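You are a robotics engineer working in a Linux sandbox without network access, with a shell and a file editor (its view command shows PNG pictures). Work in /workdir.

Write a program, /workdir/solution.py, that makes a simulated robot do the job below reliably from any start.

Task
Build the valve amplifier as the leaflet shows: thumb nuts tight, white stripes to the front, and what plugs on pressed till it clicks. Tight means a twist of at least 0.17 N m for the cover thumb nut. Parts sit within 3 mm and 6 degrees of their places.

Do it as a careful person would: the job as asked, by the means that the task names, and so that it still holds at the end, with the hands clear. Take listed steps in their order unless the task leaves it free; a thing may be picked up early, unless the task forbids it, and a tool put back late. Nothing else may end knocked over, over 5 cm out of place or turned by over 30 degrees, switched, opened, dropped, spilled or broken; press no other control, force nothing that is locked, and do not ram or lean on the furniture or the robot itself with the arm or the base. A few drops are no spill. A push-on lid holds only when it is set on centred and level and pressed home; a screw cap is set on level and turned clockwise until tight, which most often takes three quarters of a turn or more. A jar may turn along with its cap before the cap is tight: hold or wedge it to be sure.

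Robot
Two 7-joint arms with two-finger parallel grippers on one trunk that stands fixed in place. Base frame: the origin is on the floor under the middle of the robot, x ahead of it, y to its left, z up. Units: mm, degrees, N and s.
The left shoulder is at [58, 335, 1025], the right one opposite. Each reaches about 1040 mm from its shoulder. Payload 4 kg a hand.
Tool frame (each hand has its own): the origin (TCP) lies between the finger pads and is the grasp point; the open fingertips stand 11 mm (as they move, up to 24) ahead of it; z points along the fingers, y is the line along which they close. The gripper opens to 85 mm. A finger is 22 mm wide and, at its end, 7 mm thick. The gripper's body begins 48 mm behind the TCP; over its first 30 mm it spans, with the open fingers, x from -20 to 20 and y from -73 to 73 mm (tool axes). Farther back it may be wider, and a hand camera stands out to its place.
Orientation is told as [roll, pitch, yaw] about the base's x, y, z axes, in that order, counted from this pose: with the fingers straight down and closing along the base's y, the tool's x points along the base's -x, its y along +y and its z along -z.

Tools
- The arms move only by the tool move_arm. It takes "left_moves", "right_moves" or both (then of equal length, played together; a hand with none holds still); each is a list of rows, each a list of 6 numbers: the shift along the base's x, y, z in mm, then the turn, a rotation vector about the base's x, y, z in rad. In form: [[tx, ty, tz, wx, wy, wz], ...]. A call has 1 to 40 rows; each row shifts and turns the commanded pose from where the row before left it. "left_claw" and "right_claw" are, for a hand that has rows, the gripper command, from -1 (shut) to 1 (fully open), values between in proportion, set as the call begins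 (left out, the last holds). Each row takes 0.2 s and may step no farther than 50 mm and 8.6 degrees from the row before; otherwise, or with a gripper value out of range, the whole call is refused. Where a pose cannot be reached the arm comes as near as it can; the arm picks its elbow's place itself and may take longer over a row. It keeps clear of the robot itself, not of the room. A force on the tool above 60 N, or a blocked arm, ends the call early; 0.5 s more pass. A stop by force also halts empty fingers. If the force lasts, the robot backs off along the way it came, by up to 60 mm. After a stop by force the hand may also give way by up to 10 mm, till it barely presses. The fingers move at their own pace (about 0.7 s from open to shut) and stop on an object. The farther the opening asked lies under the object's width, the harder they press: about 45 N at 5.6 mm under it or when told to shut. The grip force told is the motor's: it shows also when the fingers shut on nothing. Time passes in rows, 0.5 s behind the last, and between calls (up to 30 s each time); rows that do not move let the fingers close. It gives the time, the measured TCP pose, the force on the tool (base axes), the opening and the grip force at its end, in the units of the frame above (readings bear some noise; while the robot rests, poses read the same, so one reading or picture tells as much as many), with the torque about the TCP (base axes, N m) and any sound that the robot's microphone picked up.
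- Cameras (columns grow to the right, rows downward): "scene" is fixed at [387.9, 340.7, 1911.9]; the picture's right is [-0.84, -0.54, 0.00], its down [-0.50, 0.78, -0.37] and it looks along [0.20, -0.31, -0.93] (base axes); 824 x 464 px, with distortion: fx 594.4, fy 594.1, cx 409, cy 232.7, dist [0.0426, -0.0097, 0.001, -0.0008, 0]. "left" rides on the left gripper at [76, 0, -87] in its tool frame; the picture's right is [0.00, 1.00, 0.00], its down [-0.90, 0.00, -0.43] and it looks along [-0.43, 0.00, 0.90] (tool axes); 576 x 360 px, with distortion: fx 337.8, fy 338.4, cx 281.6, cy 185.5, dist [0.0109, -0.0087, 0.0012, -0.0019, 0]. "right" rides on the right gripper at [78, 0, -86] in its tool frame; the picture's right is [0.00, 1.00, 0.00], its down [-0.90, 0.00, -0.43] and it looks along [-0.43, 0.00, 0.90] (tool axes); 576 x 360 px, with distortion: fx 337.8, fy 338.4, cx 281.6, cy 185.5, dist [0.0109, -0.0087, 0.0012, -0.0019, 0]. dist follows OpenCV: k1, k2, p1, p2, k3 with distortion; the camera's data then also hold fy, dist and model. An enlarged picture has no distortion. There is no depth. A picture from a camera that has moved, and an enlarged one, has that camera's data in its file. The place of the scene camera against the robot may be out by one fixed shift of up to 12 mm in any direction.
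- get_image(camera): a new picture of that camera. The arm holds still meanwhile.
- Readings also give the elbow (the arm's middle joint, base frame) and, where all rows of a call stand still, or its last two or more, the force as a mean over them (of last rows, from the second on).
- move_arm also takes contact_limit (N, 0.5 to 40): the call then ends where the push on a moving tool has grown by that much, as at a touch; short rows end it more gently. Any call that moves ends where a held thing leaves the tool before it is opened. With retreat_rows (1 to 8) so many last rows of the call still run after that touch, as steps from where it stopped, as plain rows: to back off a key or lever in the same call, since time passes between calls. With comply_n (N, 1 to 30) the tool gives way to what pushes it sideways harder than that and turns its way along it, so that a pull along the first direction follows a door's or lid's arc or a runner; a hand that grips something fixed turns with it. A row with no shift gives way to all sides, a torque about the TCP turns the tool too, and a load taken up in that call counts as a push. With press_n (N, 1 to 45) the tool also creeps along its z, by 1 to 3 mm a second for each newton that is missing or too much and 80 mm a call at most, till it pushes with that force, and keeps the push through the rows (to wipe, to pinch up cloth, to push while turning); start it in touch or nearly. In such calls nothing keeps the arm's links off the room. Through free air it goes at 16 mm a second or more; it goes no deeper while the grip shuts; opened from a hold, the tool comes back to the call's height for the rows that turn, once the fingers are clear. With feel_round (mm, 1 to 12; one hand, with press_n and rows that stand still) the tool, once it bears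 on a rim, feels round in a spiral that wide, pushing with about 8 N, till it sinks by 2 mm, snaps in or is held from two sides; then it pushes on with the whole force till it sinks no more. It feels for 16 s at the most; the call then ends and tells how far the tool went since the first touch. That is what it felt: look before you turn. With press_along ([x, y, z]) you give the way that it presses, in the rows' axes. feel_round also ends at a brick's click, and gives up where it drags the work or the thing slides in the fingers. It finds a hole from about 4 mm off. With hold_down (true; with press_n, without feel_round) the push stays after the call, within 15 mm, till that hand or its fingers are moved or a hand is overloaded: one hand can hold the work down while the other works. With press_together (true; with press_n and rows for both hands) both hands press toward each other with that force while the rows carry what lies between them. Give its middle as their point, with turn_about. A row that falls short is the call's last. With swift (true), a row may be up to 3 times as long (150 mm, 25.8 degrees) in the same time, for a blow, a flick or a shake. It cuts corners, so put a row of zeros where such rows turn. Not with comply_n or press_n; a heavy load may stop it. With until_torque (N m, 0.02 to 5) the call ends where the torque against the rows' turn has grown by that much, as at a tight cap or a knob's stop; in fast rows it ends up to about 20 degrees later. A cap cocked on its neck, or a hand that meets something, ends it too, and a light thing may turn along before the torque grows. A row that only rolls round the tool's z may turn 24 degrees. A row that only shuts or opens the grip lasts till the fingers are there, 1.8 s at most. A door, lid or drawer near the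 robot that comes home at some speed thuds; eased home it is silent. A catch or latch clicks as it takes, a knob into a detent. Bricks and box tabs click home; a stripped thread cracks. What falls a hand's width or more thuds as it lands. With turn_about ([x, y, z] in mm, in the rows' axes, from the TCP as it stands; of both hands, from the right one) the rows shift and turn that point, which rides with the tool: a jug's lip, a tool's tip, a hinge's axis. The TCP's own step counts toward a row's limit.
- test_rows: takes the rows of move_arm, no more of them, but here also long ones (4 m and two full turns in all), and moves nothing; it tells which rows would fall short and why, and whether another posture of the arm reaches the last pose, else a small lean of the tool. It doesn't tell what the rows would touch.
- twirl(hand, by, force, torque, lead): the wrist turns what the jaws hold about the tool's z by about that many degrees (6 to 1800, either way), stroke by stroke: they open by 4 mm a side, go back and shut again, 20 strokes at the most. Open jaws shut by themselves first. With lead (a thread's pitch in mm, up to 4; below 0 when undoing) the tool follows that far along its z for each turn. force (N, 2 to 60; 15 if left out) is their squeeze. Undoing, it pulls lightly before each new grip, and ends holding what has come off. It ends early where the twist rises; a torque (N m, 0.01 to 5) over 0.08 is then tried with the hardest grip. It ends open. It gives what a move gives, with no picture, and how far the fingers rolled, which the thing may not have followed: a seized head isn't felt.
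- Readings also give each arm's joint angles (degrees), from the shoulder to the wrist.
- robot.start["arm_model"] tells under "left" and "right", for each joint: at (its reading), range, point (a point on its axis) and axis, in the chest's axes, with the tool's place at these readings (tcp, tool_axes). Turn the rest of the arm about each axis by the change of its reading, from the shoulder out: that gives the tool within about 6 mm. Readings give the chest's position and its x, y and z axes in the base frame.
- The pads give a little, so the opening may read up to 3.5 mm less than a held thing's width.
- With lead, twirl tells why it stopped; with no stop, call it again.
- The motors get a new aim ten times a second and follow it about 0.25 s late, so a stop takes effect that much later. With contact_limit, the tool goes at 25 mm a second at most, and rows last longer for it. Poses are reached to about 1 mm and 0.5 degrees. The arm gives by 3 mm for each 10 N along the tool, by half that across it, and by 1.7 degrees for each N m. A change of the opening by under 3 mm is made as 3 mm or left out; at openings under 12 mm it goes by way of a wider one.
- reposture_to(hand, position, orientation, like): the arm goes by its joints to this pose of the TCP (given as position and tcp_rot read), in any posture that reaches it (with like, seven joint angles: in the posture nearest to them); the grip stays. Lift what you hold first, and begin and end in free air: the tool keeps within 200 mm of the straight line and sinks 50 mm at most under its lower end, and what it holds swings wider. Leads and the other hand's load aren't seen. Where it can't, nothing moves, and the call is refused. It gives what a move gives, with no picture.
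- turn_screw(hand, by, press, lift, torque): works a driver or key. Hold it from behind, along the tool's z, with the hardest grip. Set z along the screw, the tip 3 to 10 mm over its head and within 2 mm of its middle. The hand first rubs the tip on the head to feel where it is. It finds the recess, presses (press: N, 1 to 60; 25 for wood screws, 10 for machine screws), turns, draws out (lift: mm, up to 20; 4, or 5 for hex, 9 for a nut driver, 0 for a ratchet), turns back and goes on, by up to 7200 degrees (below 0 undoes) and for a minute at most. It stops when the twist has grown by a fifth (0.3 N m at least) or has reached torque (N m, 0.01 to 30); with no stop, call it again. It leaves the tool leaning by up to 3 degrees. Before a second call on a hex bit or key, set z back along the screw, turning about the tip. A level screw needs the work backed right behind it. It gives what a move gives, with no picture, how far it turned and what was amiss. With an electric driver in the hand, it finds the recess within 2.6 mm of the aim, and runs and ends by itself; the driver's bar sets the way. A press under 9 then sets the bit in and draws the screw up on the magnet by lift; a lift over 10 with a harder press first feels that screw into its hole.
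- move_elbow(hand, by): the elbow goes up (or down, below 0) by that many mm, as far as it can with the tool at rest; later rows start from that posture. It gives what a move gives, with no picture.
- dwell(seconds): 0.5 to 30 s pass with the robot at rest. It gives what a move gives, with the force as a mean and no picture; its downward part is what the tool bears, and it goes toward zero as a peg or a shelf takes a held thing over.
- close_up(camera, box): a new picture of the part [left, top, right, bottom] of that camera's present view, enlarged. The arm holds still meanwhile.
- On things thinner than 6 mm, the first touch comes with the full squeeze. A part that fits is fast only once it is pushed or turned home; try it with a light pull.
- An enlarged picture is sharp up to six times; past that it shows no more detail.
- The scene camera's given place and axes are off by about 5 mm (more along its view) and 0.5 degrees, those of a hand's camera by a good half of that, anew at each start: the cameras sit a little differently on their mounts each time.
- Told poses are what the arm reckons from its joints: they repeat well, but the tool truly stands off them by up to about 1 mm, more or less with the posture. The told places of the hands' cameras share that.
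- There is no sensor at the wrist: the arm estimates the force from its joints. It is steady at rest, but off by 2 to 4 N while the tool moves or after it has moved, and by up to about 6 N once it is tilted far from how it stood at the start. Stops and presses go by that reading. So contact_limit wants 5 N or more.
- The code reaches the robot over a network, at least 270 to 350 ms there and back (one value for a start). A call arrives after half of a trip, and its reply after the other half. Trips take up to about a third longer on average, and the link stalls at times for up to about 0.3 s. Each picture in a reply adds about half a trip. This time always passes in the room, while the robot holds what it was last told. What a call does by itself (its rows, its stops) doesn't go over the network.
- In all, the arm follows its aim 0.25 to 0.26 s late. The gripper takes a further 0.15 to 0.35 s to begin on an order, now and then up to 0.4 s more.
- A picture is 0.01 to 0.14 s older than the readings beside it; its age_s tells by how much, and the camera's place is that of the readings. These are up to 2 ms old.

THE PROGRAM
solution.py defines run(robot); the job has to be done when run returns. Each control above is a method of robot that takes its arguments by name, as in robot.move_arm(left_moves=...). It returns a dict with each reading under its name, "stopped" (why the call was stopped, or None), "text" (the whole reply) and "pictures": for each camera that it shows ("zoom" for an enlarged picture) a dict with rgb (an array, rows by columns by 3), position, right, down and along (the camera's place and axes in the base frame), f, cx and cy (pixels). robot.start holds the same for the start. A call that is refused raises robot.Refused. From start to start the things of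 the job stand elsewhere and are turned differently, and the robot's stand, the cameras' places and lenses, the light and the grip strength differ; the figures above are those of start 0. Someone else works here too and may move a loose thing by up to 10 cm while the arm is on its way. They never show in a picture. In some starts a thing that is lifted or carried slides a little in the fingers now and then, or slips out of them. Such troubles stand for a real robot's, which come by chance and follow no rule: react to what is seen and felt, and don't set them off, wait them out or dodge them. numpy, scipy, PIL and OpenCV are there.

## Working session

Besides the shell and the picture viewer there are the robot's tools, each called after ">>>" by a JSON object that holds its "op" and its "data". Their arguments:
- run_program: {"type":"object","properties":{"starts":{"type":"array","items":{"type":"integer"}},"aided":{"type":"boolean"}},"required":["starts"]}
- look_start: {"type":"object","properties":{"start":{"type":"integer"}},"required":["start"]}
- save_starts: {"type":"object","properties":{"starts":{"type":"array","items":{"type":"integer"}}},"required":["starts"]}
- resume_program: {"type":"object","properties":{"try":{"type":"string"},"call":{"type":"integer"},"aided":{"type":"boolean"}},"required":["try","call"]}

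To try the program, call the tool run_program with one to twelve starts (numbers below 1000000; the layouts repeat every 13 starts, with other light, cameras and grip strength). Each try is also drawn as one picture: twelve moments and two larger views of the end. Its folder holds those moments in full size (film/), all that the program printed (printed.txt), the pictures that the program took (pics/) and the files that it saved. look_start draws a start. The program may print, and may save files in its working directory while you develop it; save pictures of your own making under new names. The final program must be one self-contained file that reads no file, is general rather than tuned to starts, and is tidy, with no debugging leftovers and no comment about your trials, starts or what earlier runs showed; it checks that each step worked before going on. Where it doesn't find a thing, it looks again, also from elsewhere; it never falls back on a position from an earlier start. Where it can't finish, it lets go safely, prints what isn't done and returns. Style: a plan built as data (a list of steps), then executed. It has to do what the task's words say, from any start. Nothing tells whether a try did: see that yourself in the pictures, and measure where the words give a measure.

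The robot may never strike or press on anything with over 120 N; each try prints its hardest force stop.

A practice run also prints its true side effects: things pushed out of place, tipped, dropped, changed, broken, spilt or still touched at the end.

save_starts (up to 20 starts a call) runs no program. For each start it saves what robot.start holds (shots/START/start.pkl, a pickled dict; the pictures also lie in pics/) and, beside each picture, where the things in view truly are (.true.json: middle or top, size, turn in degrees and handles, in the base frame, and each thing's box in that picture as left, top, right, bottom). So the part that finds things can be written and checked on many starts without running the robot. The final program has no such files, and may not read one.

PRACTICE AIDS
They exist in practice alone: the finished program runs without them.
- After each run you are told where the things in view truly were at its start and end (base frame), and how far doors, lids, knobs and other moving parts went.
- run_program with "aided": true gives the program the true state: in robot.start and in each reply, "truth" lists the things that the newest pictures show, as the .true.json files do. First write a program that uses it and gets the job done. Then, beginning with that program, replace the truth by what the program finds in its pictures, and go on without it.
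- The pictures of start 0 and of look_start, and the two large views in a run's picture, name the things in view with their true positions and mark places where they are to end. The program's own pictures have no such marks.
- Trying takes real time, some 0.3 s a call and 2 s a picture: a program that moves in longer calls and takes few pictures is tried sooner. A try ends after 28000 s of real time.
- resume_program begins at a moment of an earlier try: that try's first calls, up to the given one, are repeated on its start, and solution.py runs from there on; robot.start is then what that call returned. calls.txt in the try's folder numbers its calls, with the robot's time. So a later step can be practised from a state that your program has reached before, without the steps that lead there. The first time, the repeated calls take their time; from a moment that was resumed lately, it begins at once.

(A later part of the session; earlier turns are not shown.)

View /workdir/view/a.png

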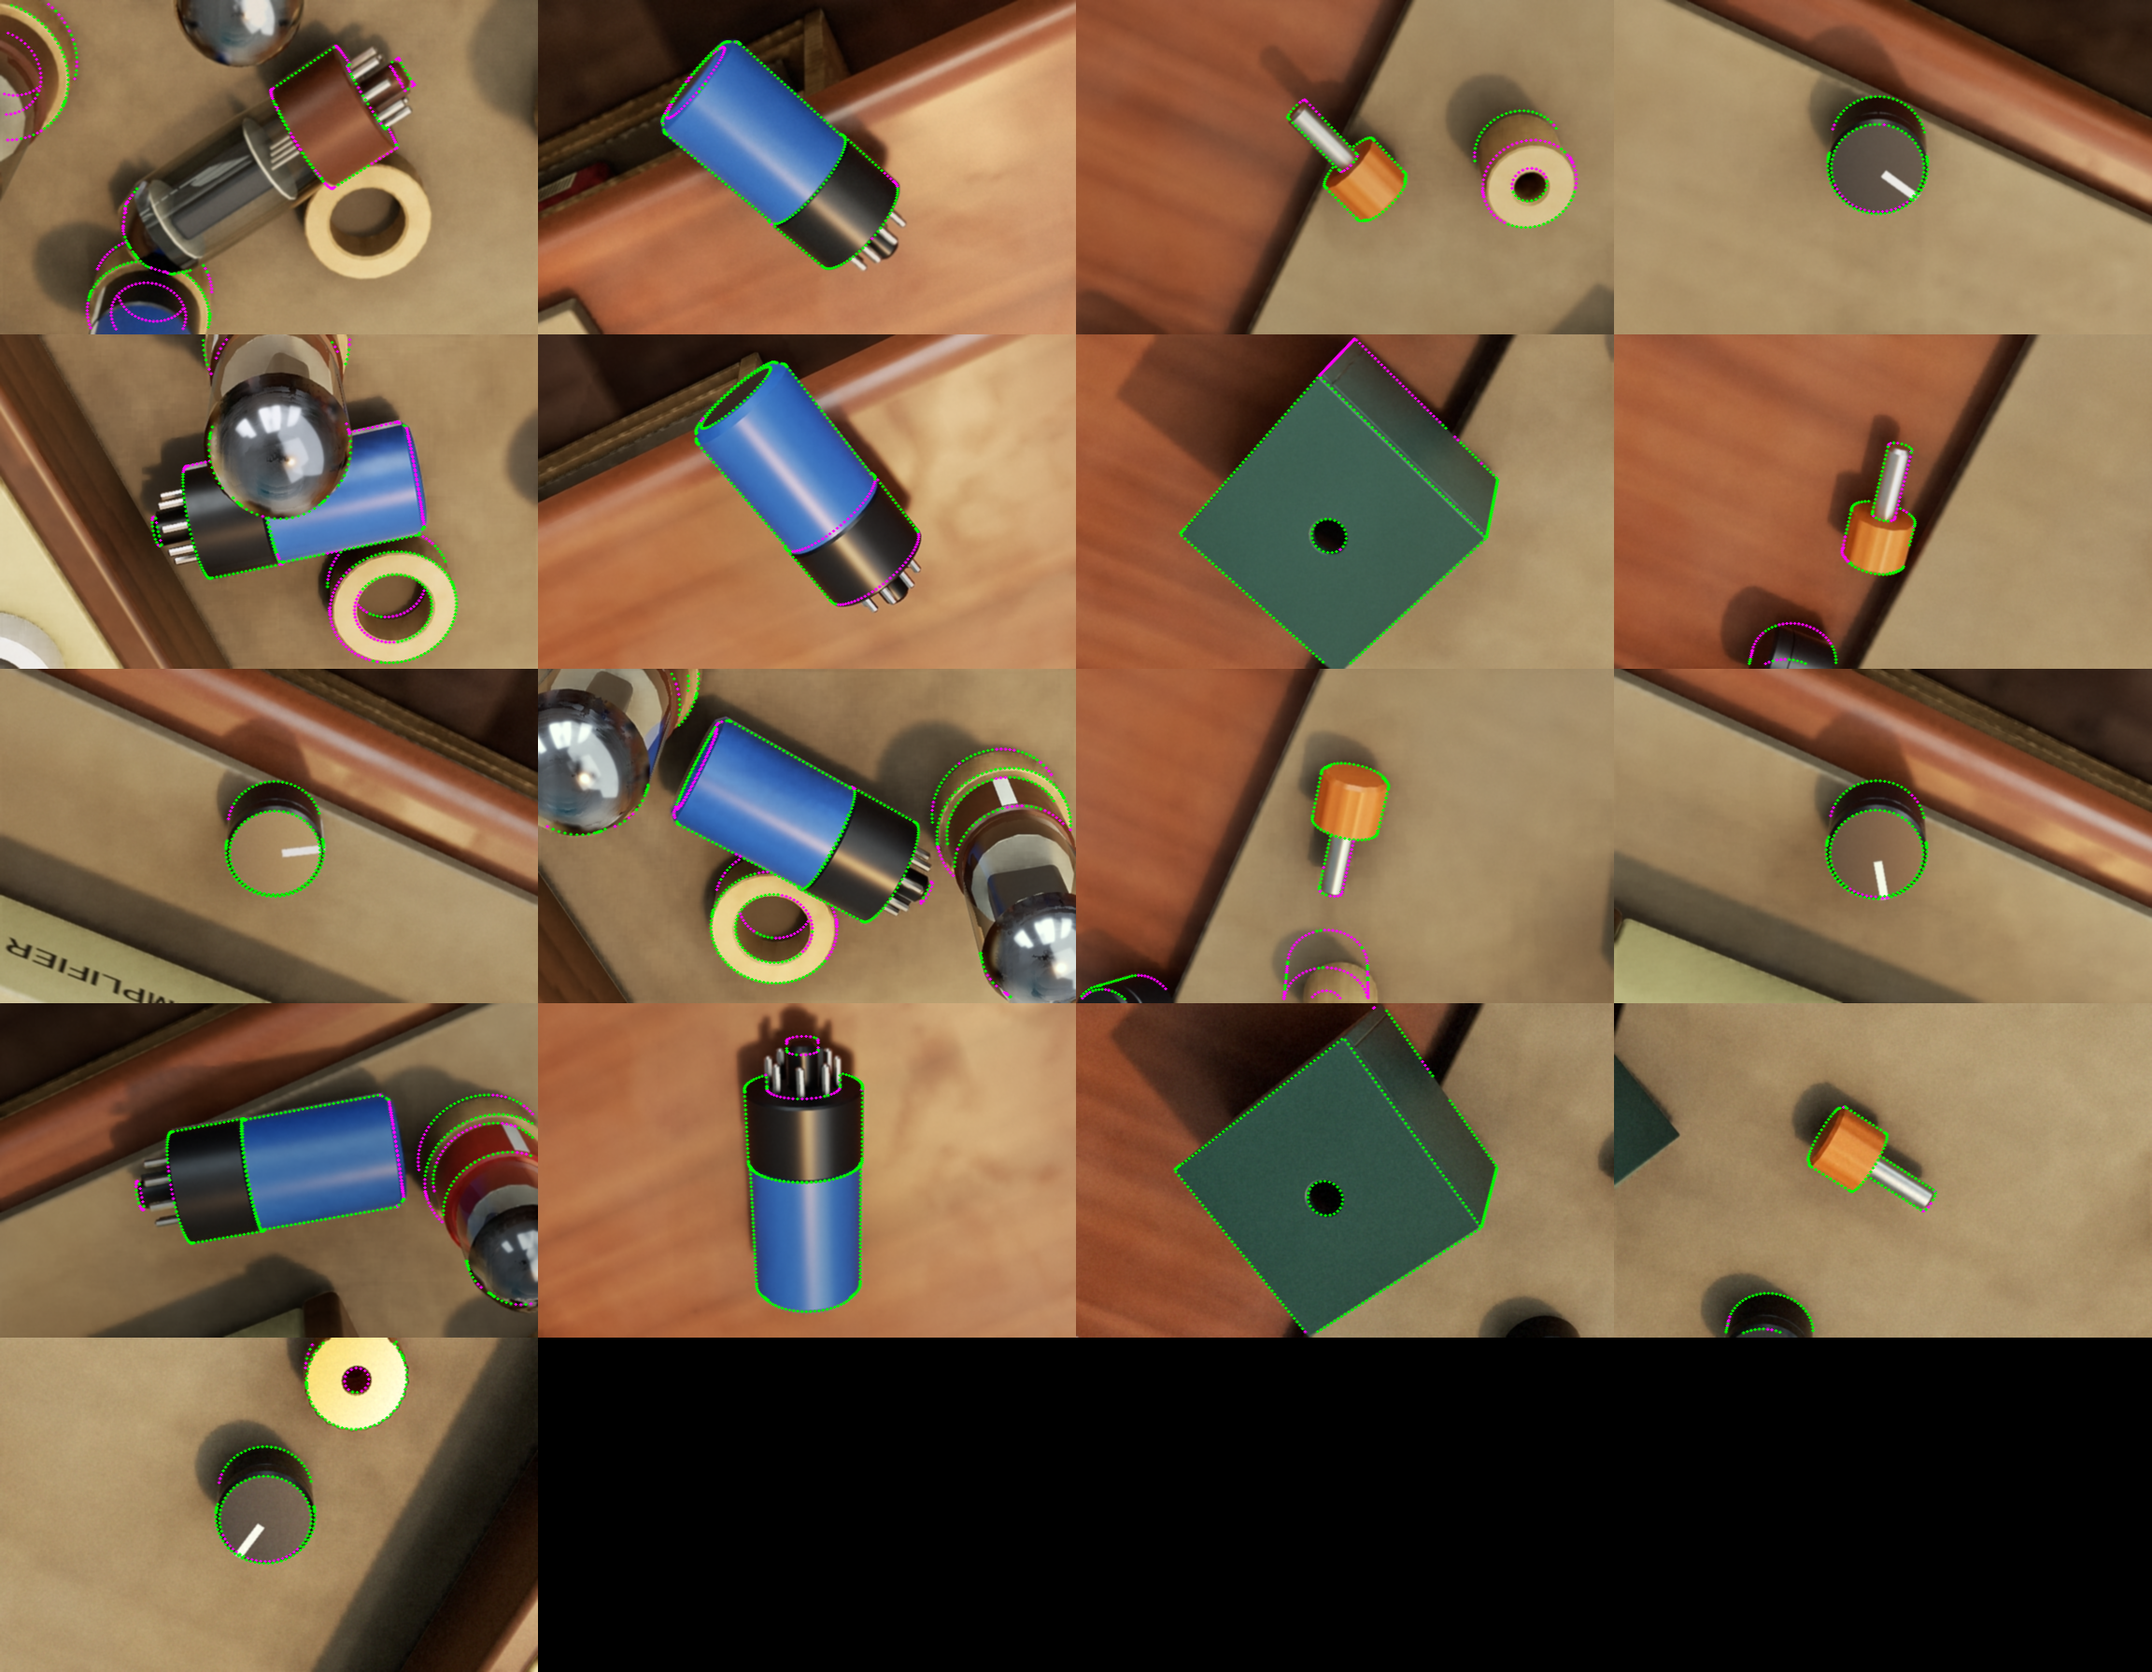

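```bash
cd /workdir && ls -la . src && wc -l src/* && cat build.sh both.sh && cat src/10_geom.py src/20_shape.py
```

```text
.:
total 256
drwxr-xr-x 10 agent agent  4096 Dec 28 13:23 .
drwxr-xr-x 22 root  root   4096 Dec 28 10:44 ..
drwxr-xr-x  2 agent agent  4096 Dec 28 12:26 __pycache__
-rw-r--r--  1 agent agent  2346 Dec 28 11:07 ba.py
-rwxr-xr-x  1 agent agent   172 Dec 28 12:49 both.sh
-rwxr-xr-x  1 agent agent   190 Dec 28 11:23 build.sh
-rw-r--r--  1 agent agent  1208 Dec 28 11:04 cview.py
drwxr-xr-x  2 agent agent  4096 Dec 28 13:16 data
-rw-r--r--  1 agent agent  1870 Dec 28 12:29 dev.py
-rw-r--r--  1 agent agent  2533 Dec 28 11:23 e1.py
-rw-r--r--  1 agent agent  1793 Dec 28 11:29 e2.py
-rw-r--r--  1 agent agent  2800 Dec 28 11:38 e3.py
-rw-r--r--  1 agent agent  5186 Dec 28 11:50 e4.py
-rw-r--r--  1 agent agent   848 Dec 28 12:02 e5.py
-rw-r--r--  1 agent agent  2222 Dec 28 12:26 e6.py
-rw-r--r--  1 agent agent  1336 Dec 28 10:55 gview.py
-rw-r--r--  1 agent agent  2229 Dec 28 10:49 lib0.py
-rw-r--r--  1 agent agent   592 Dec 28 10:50 mont.py
drwxr-xr-x  2 agent agent  4096 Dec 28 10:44 pics
drwxr-xr-x 31 agent agent  4096 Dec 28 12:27 runs
drwxr-xr-x 15 agent agent  4096 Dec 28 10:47 shots
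-rw-r--r--  1 agent agent 46360 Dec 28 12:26 solution.py
drwxr-xr-x  2 agent agent  4096 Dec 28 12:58 src
drwxr-xr-x  3 agent agent  4096 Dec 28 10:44 start0
-rw-r--r--  1 agent agent  1983 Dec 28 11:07 t1.py
-rw-r--r--  1 agent agent  1133 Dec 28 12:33 t10.py
-rw-r--r--  1 agent agent  1382 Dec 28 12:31 t11.py
-rw-r--r--  1 agent agent   376 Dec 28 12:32 t12.py
-rw-r--r--  1 agent agent  1432 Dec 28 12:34 t13.py
-rw-r--r--  1 agent agent  1762 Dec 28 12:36 t14.py
-rw-r--r--  1 agent agent   199 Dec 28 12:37 t15.py
-rw-r--r--  1 agent agent  2367 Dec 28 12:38 t16.py
-rw-r--r--  1 agent agent  2867 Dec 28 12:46 t17.py
-rw-r--r--  1 agent agent  2548 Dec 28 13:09 t18.py
-rw-r--r--  1 agent agent   809 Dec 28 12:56 t19.py
-rw-r--r--  1 agent agent  3344 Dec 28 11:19 t2.py
-rw-r--r--  1 agent agent   869 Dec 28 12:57 t20.py
-rw-r--r--  1 agent agent   495 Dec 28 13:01 t21.py
-rw-r--r--  1 agent agent  1557 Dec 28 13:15 t22.py
-rw-r--r--  1 agent agent  1230 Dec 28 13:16 t23.py
-rw-r--r--  1 agent agent   736 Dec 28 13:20 t24.py
-rw-r--r--  1 agent agent   661 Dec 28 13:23 t25.py
-rw-r--r--  1 agent agent  1310 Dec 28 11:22 t3.py
-rw-r--r--  1 agent agent  1173 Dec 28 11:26 t4.py
-rw-r--r--  1 agent agent   338 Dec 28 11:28 t5.py
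-rw-r--r--  1 agent agent  1387 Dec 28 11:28 t6.py
-rw-r--r--  1 agent agent   675 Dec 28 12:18 t7.py
-rw-r--r--  1 agent agent   922 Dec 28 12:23 t8.py
-rw-r--r--  1 agent agent   814 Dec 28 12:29 t9.py
drwxr-xr-x  2 agent agent  4096 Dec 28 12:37 view
-rw-r--r--  1 agent agent  2943 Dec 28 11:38 xlib.py

src:
total 88
drwxr-xr-x  2 agent agent  4096 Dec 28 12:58 .
drwxr-xr-x 10 agent agent  4096 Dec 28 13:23 ..
-rw-r--r--  1 agent agent  2239 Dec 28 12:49 10_geom.py
-rw-r--r--  1 agent agent 12738 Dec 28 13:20 20_shape.py
-rw-r--r--  1 agent agent  7830 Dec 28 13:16 30_parts.py
-rw-r--r--  1 agent agent 10429 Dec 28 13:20 40_view.py
-rw-r--r--  1 agent agent  5453 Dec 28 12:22 50_arm.py
-rw-r--r--  1 agent agent  3015 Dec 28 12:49 52_room.py
-rw-r--r--  1 agent agent 19538 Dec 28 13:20 53_find.py
-rw-r--r--  1 agent agent  6194 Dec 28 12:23 55_hand.py
   88 src/10_geom.py
  230 src/20_shape.py
  144 src/30_parts.py
  191 src/40_view.py
  104 src/50_arm.py
   71 src/52_room.py
  351 src/53_find.py
  136 src/55_hand.py
 1315 total
#!/bin/bash
# build.sh [extra file]: concatenates src (and an experiment) into solution.py
cd /workdir; cat src/*.py $@ > solution.py; python3 -m py_compile solution.py && wc -l solution.py
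#!/bin/bash
export OMP_NUM_THREADS=1; cd /workdir
python3 $1 0 1 2 3 4 5 6 > /tmp/a.txt 2>&1 & python3 $1 7 8 9 10 11 12 > /tmp/b.txt 2>&1; wait; cat /tmp/a.txt /tmp/b.txt
import functools
import heapq
import itertools
from dataclasses import dataclass, field

import cv2
import numpy as np
from scipy import ndimage
from scipy.spatial.transform import Rotation

# ---------------------------------------------------------------------------
# Poses: 4 x 4 matrices, in mm and degrees
# ---------------------------------------------------------------------------

X, Y, Z = np.eye(3)


def unit(v):
    v = np.asarray(v, float)
    return v / np.maximum(np.linalg.norm(v, axis=-1, keepdims=True), 1e-12)


def pose(rotation=None, position=(0, 0, 0)):
    T = np.eye(4)
    if rotation is not None:
        T[:3, :3] = rotation
    T[:3, 3] = position
    return T


def shift(*offset):
    return pose(None, offset[0] if len(offset) == 1 else offset)


def turn(axis, degrees, about=(0, 0, 0)):
    R = cv2.Rodrigues(unit(axis) * np.radians(degrees))[0]
    return pose(R, about - R @ about)


def twist(step, about):
    """The motion of a shift step[:3] and a rotation vector step[3:] about a point."""
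    R = cv2.Rodrigues(np.asarray(step[3:], float))[0]
    return pose(R, about - R @ about + step[:3])


def inverse(T):
    return pose(T[:3, :3].T, -T[:3, :3].T @ T[:3, 3])


def apply(T, points):
    return np.asarray(points, float) @ T[:3, :3].T + T[:3, 3]


def carried(poses, points):
    """These points of a frame, at each of its poses."""
    poses = np.asarray(poses, np.float32)
    return points.astype(np.float32) @ poses[:, :3, :3].swapaxes(1, 2) + poses[:, None, :3, 3]


def rotvec(R):
    return Rotation.from_matrix(R).as_rotvec()


def motion(A, B, about):
    """The shift of a point and the rotation vector that take pose A to pose B."""
    moved = B @ inverse(A)
    return np.r_[apply(moved, about) - about, rotvec(moved[:3, :3])]


def angle_between(A, B):
    return np.degrees(np.linalg.norm(rotvec(A[:3, :3] @ B[:3, :3].T)))


def distance(A, B):
    return np.linalg.norm(A[:3, 3] - B[:3, 3])


def wrap(degrees, period=360):
    return (degrees + period / 2) % period - period / 2


def heading(v):
    return np.degrees(np.arctan2(v[1], v[0]))


def lean(T):
    """How far the z axis of a pose is off the upright."""
    return np.degrees(np.arccos(np.clip(T[2, 2], -1, 1)))


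# ---------------------------------------------------------------------------
# Shapes: turned profiles, boxes and painted marks
# ---------------------------------------------------------------------------

# How each material may look, the commonest look first (then in shade or in glare): its colour in an
# evenly exposed picture, and how much its brightness and its two hues vary.
LOOKS = {
    "mat": [(168, 143, 103, .13, .025, .03), (110, 92, 66, .22, .03, .035), (56, 46, 33, .3, .04, .05)],
    "table": [(165, 94, 60, .16, .05, .04), (190, 133, 99, .13, .07, .04), (100, 56, 38, .3, .07, .05)],
    "plate": [(218, 207, 156, .1, .025, .045), (170, 153, 102, .2, .03, .04)],
    "wall": [(159, 147, 97, .23, .03, .045)],
    "cheek": [(115, 80, 54, .25, .05, .045)],
    "china": [(238, 238, 225, .1, .03, .035)],
    "china side": [(186, 178, 149, .16, .035, .065)],
    "hole": [(24, 23, 17, .47, .14, .14)],
    "groove": [(85, 80, 72, .35, .035, .035), (168, 168, 157, .22, .03, .03)],
    "mark": [(205, 110, 100, .2, .15, .05)],
    "iron": [(76, 69, 59, .27, .05, .09), (154, 63, 15, .2, .1, .12)],
    "steel": [(172, 167, 146, .25, .045, .09)],
    "green top": [(76, 106, 91, .13, .065, .03)],
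    "green": [(46, 64, 52, .22, .1, .04)],
    "brass": [(174, 139, 57, .17, .04, .07)],
    "brass side": [(100, 67, 23, .22, .06, .12)],
    "orange": [(211, 131, 62, .18, .09, .1)],
    "black": [(44, 36, 26, .32, .06, .1), (56, 53, 50, .38, .04, .04)],
    "stripe": [(215, 212, 200, .2, .05, .06)],
    "blue": [(62, 102, 172, .23, .11, .1), (121, 134, 166, .27, .08, .1)],
    "lid": [(224, 227, 221, .13, .04, .05)],
    "red": [(142, 44, 29, .25, .16, .08)],
    "brown": [(78, 45, 24, .3, .07, .07)],
    "glass": [(100, 94, 82, .38, .04, .05), (95, 62, 42, .3, .15, .06)],
    "mirror": [(120, 122, 121, .42, .035, .035), (62, 50, 40, .32, .09, .08)],
    "wood top": [(228, 209, 157, .11, .03, .045)],
    "wood": [(139, 109, 68, .26, .04, .045)],
    "bore": [(85, 62, 32, .33, .05, .06)],
    "gloss": [(47, 44, 41, .15, .035, .03), (125, 105, 85, .4, .08, .1)],
    "pins": [(91, 83, 73, .45, .06, .06)],
    "finger": [(45, 44, 44, .5, .06, .06)],
    "rubber": [(30, 29, 29, .3, .06, .06)],
    "pad": [(140, 135, 135, .3, .06, .06)],
}
MATERIAL = {name: index for index, name in enumerate(LOOKS)}
PALETTE = np.float32([looks[0][:3] for looks in LOOKS.values()])
SHINY = np.array([name in ("steel", "mirror", "glass", "finger", "lid", "gloss", "pins") for name in LOOKS])


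class Shape:
    """A solid in its own frame, which can be traced by rays and gives its edges.

    lathes: ((x, y), profile); a profile is r, z, material, r, z, ... and runs upward on the outside.
    boxes: (low corner, high corner, side material, top material).
    marks: thin boxes of paint, as (low corner, high corner, material).
    """

    def __init__(self, lathes=(), boxes=(), marks=()):
        self.lathes, self.boxes, self.marks = list(lathes), list(boxes), list(marks)
        bands = [(*centre, *profile[i:i + 2], *profile[i + 3:i + 5], MATERIAL[profile[i + 2]])
                 for centre, profile in self.lathes for i in range(0, len(profile) - 2, 3)]
        self.bands = np.array(bands, float).reshape(-1, 7)
        blocks = self.boxes + [(low, high, paint, paint) for low, high, paint in self.marks]
        self.blocks = np.array([(*low, *high, MATERIAL[side], MATERIAL[top])
                                for low, high, side, top in blocks], float).reshape(-1, 8)
        x, y, r0, z0, r1, z1, _ = self.bands.T
        r = np.maximum(r0, r1)
        self.low = np.vstack([np.c_[x - r, y - r, np.minimum(z0, z1)], self.blocks[:, :3]]).min(0)
        self.high = np.vstack([np.c_[x + r, y + r, np.maximum(z0, z1)], self.blocks[:, 3:6]]).max(0)
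        self.middle = (self.low + self.high) / 2
        self.radius = np.linalg.norm(self.high - self.low) / 2
        lows, highs = self.blocks[:, :3], self.blocks[:, 3:6]
        self.bounds = np.vstack([np.c_[x, y, (z0 + z1) / 2, np.hypot(r, (z1 - z0) / 2)],  # a ball round each piece
                                 np.c_[(lows + highs) / 2, np.linalg.norm(highs - lows, axis=1) / 2]])
        self.drums = self._drums()

    def plain(self):
        """The same without its marks."""
        return Shape(self.lathes, self.boxes) if self.marks else self

    def _drums(self):
        """Upright cylinders (x, y, r, bottom, top) that enclose the turned parts."""
        drums = []
        for x, y, r0, z0, r1, z1, _ in self.bands:
            if z1 > z0:
                r = max(r0, r1)
                if drums and drums[-1][:2] == [x, y] and abs(drums[-1][2] - r) < 1.5 and drums[-1][4] >= z0:
                    drums[-1][2], drums[-1][4] = max(drums[-1][2], r), z1
                else:
                    drums.append([x, y, r, z0, z1])
        return np.array(drums, float).reshape(-1, 5)

    def gap(self, points):
        """The distance from each point to the solid, below zero inside it."""
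        p = points[:, None, :]
        x, y, r, bottom, top = self.drums.T
        outside = np.stack([np.hypot(p[..., 0] - x, p[..., 1] - y) - r,
                            np.maximum(bottom - p[..., 2], p[..., 2] - top)], -1)
        boxes = self.blocks[:len(self.boxes)]
        gaps = [np.linalg.norm(np.maximum(d, 0), axis=-1) + np.minimum(d.max(-1), 0)
                for d in (outside, np.maximum(boxes[:, :3] - p, p - boxes[:, 3:6]))]
        return np.hstack(gaps).min(1)

    @functools.lru_cache(maxsize=None)
    def skin(self, spacing):
        """Points spread over the surface, with their normals, materials and areas."""
        points, normals, materials, areas = [], [], [], []

        def spread(length, least=1):
            count = max(least, int(round(length / spacing)))
            return (np.arange(count) + 0.5) / count

        for x, y, r0, z0, r1, z1, material in self.bands:
            length = np.hypot(r1 - r0, z1 - z0)
            steps = spread(length)
            for ring, s in enumerate(steps):
                r = r0 + s * (r1 - r0)
                a = 2 * np.pi * spread(2 * np.pi * r, 4) + 2.4 * ring
                points.append(np.c_[x + r * np.cos(a), y + r * np.sin(a), z0 + s * (z1 - z0) + 0 * a])
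                normals.append(np.c_[(z1 - z0) * np.cos(a), (z1 - z0) * np.sin(a), r0 - r1 + 0 * a] / length)
                materials.append(np.full(len(a), material))
                areas.append(np.full(len(a), 2 * np.pi * r * length / len(a) / len(steps)))
        for block, axis, end in itertools.product(self.blocks[:len(self.boxes)], range(3), (0, 1)):
            size = block[3:6] - block[:3]
            grid = np.array(list(itertools.product(*(spread(size[k]) if k != axis else [end] for k in range(3)))))
            points.append(block[:3] + size * grid)
            normals.append(np.tile(np.eye(3)[axis] * (2 * end - 1), (len(grid), 1)))
            materials.append(np.full(len(grid), block[7] if (axis, end) == (2, 1) else block[6]))
            areas.append(np.full(len(grid), size.prod() / size[axis] / len(grid)))
        points, normals = np.vstack(points), np.vstack(normals)
        bare = np.ones(len(points), bool) if not (self.boxes and self.lathes) else self.gap(points + normals) > -0.5
        return points[bare], normals[bare], np.concatenate(materials).astype(int)[bare], np.concatenate(areas)[bare]

    @functools.lru_cache(maxsize=None)
    def hull(self, spacing):
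        """Points on the surface and along its edges, to test for collisions."""
        points = np.vstack([self.skin(spacing)[0], self.edges(self.middle, spacing)[0]])
        points = points[self.gap(points) > -1]
        return points[np.unique(np.round(points / (0.6 * spacing)), axis=0, return_index=True)[1]]

    def trace(self, eye, rays):
        """The distance along each ray to the surface (inf for a miss), and the material there."""
        to_middles = self.bounds[:, :3] - eye
        met = (rays @ to_middles.T) ** 2 > np.sum(to_middles ** 2, 1) - self.bounds[:, 3] ** 2
        ray, piece = np.nonzero(met[:, :len(self.bands)])
        box_ray, box = np.nonzero(met[:, len(self.bands):])
        rays = np.where(np.abs(rays) < 1e-9, 1e-9, rays)
        with np.errstate(all="ignore"):
            (x, y, r0, z0, r1, z1, band_material), (dx, dy, dz) = self.bands[piece].T, rays[ray].T
            ox, oy, flat = eye[0] - x, eye[1] - y, z1 == z0
            slope = (r1 - r0) / np.where(flat, 1, z1 - z0)
            r_eye = r0 + slope * (eye[2] - z0)
            a, b = dx * dx + dy * dy - (slope * dz) ** 2, ox * dx + oy * dy - r_eye * slope * dz
            root = np.sqrt(b * b - a * (ox * ox + oy * oy - r_eye ** 2))
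            t = np.where(flat, (z0 - eye[2]) / dz, (-b - np.sign(z1 - z0) * root) / a)
            r, z = np.hypot(ox + t * dx, oy + t * dy), eye[2] + t * dz
            t[~np.where(flat, (r - r0) * (r - r1) <= 0, (z - z0) * (z - z1) <= 0)] = np.inf
        blocks = self.blocks[box].T
        ends = (blocks[:6].reshape(2, 3, -1) - eye[:, None]) / rays[box_ray].T
        enter, leave = np.minimum(*ends), np.maximum(*ends)
        t_box = functools.reduce(np.maximum, enter)
        t_box[t_box > functools.reduce(np.minimum, leave)] = np.inf
        ray, t = np.concatenate([ray, box_ray]), np.concatenate([t, t_box])
        materials = np.concatenate([band_material, np.where(enter[2] == t_box, blocks[7], blocks[6])])
        hits = np.flatnonzero((t > 0) & (t < np.inf))
        hits = hits[np.argsort(-t[hits])]  # the nearest is written last
        depth, material = np.full(len(rays), np.inf), np.full(len(rays), -1)
        depth[ray[hits]], material[ray[hits]] = t[hits], materials[hits]
        return depth, material

    def edges(self, eye, spacing):
        """Points on the creases and on the outline as seen from the eye, with their tangents."""
        points, tangents = [], []

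        def along(length):
            count = max(1, int(round(length / spacing)))
            return (np.arange(count) + 0.5) / count

        for x, y, r in {(x, y, (r, z)) for x, y, r0, z0, r1, z1, _ in self.bands
                        for r, z in ((r0, z0), (r1, z1)) if r > 0}:
            r, z = r
            a = 2 * np.pi * along(max(2 * np.pi * r, 12 * spacing))
            points.append(np.c_[x + r * np.cos(a), y + r * np.sin(a), z + 0 * a])
            tangents.append(np.c_[-np.sin(a), np.cos(a), 0 * a])
        for x, y, r0, z0, r1, z1, _ in self.bands:
            if z1 - z0 < 1.5:
                continue
            s = along(np.hypot(r1 - r0, z1 - z0))
            r, z, slope = r0 + s * (r1 - r0), z0 + s * (z1 - z0), (r1 - r0) / (z1 - z0)
            cosine = (r0 + slope * (eye[2] - z0)) / max(np.hypot(eye[0] - x, eye[1] - y), 1e-6)
            if abs(cosine) < 1:
                for a in np.arctan2(eye[1] - y, eye[0] - x) + np.array([-1, 1]) * np.arccos(cosine):
                    points.append(np.c_[x + r * np.cos(a), y + r * np.sin(a), z])
                    tangents.append(np.tile(unit([slope * np.cos(a), slope * np.sin(a), 1]), (len(s), 1)))
        for block in self.blocks:
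            low, size = block[:3], block[3:6] - block[:3]
            for axis, corner in itertools.product(range(3), itertools.product((0, 1), repeat=2)):
                across = np.insert(np.array(corner, float), axis, 0)
                if size[axis] > 1 and not np.any((size < 1) & (across == 1)):
                    direction = np.eye(3)[axis]
                    points.append(low + size * (across + np.outer(along(size[axis]), direction)))
                    tangents.append(np.tile(direction, (len(points[-1]), 1)))
        return np.vstack(points), np.vstack(tangents)


@dataclass(eq=False)
class Body:
    """A shape at a pose in the base frame."""
    shape: Shape
    pose: np.ndarray

    @property
    def middle(self):
        return apply(self.pose, self.shape.middle)

    def gap(self, points):
        return self.shape.gap(apply(inverse(self.pose), points))


def trace(bodies, eye, rays):
    """For each ray: the distance to the first body met, its material and its number (-1 for none)."""
    depth, material, owner = np.full(len(rays), np.inf), np.full(len(rays), -1), np.full(len(rays), -1)
    for number, body in enumerate(bodies):
        to_middle = body.middle - eye
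        near = np.flatnonzero(to_middle @ to_middle - (rays @ to_middle) ** 2 < body.shape.radius ** 2)
        if len(near):
            t, m = body.shape.trace(apply(inverse(body.pose), eye), rays[near] @ body.pose[:3, :3])
            closer = t < depth[near]
            depth[near[closer]], material[near[closer]], owner[near[closer]] = t[closer], m[closer], number
    return depth, material, owner
```

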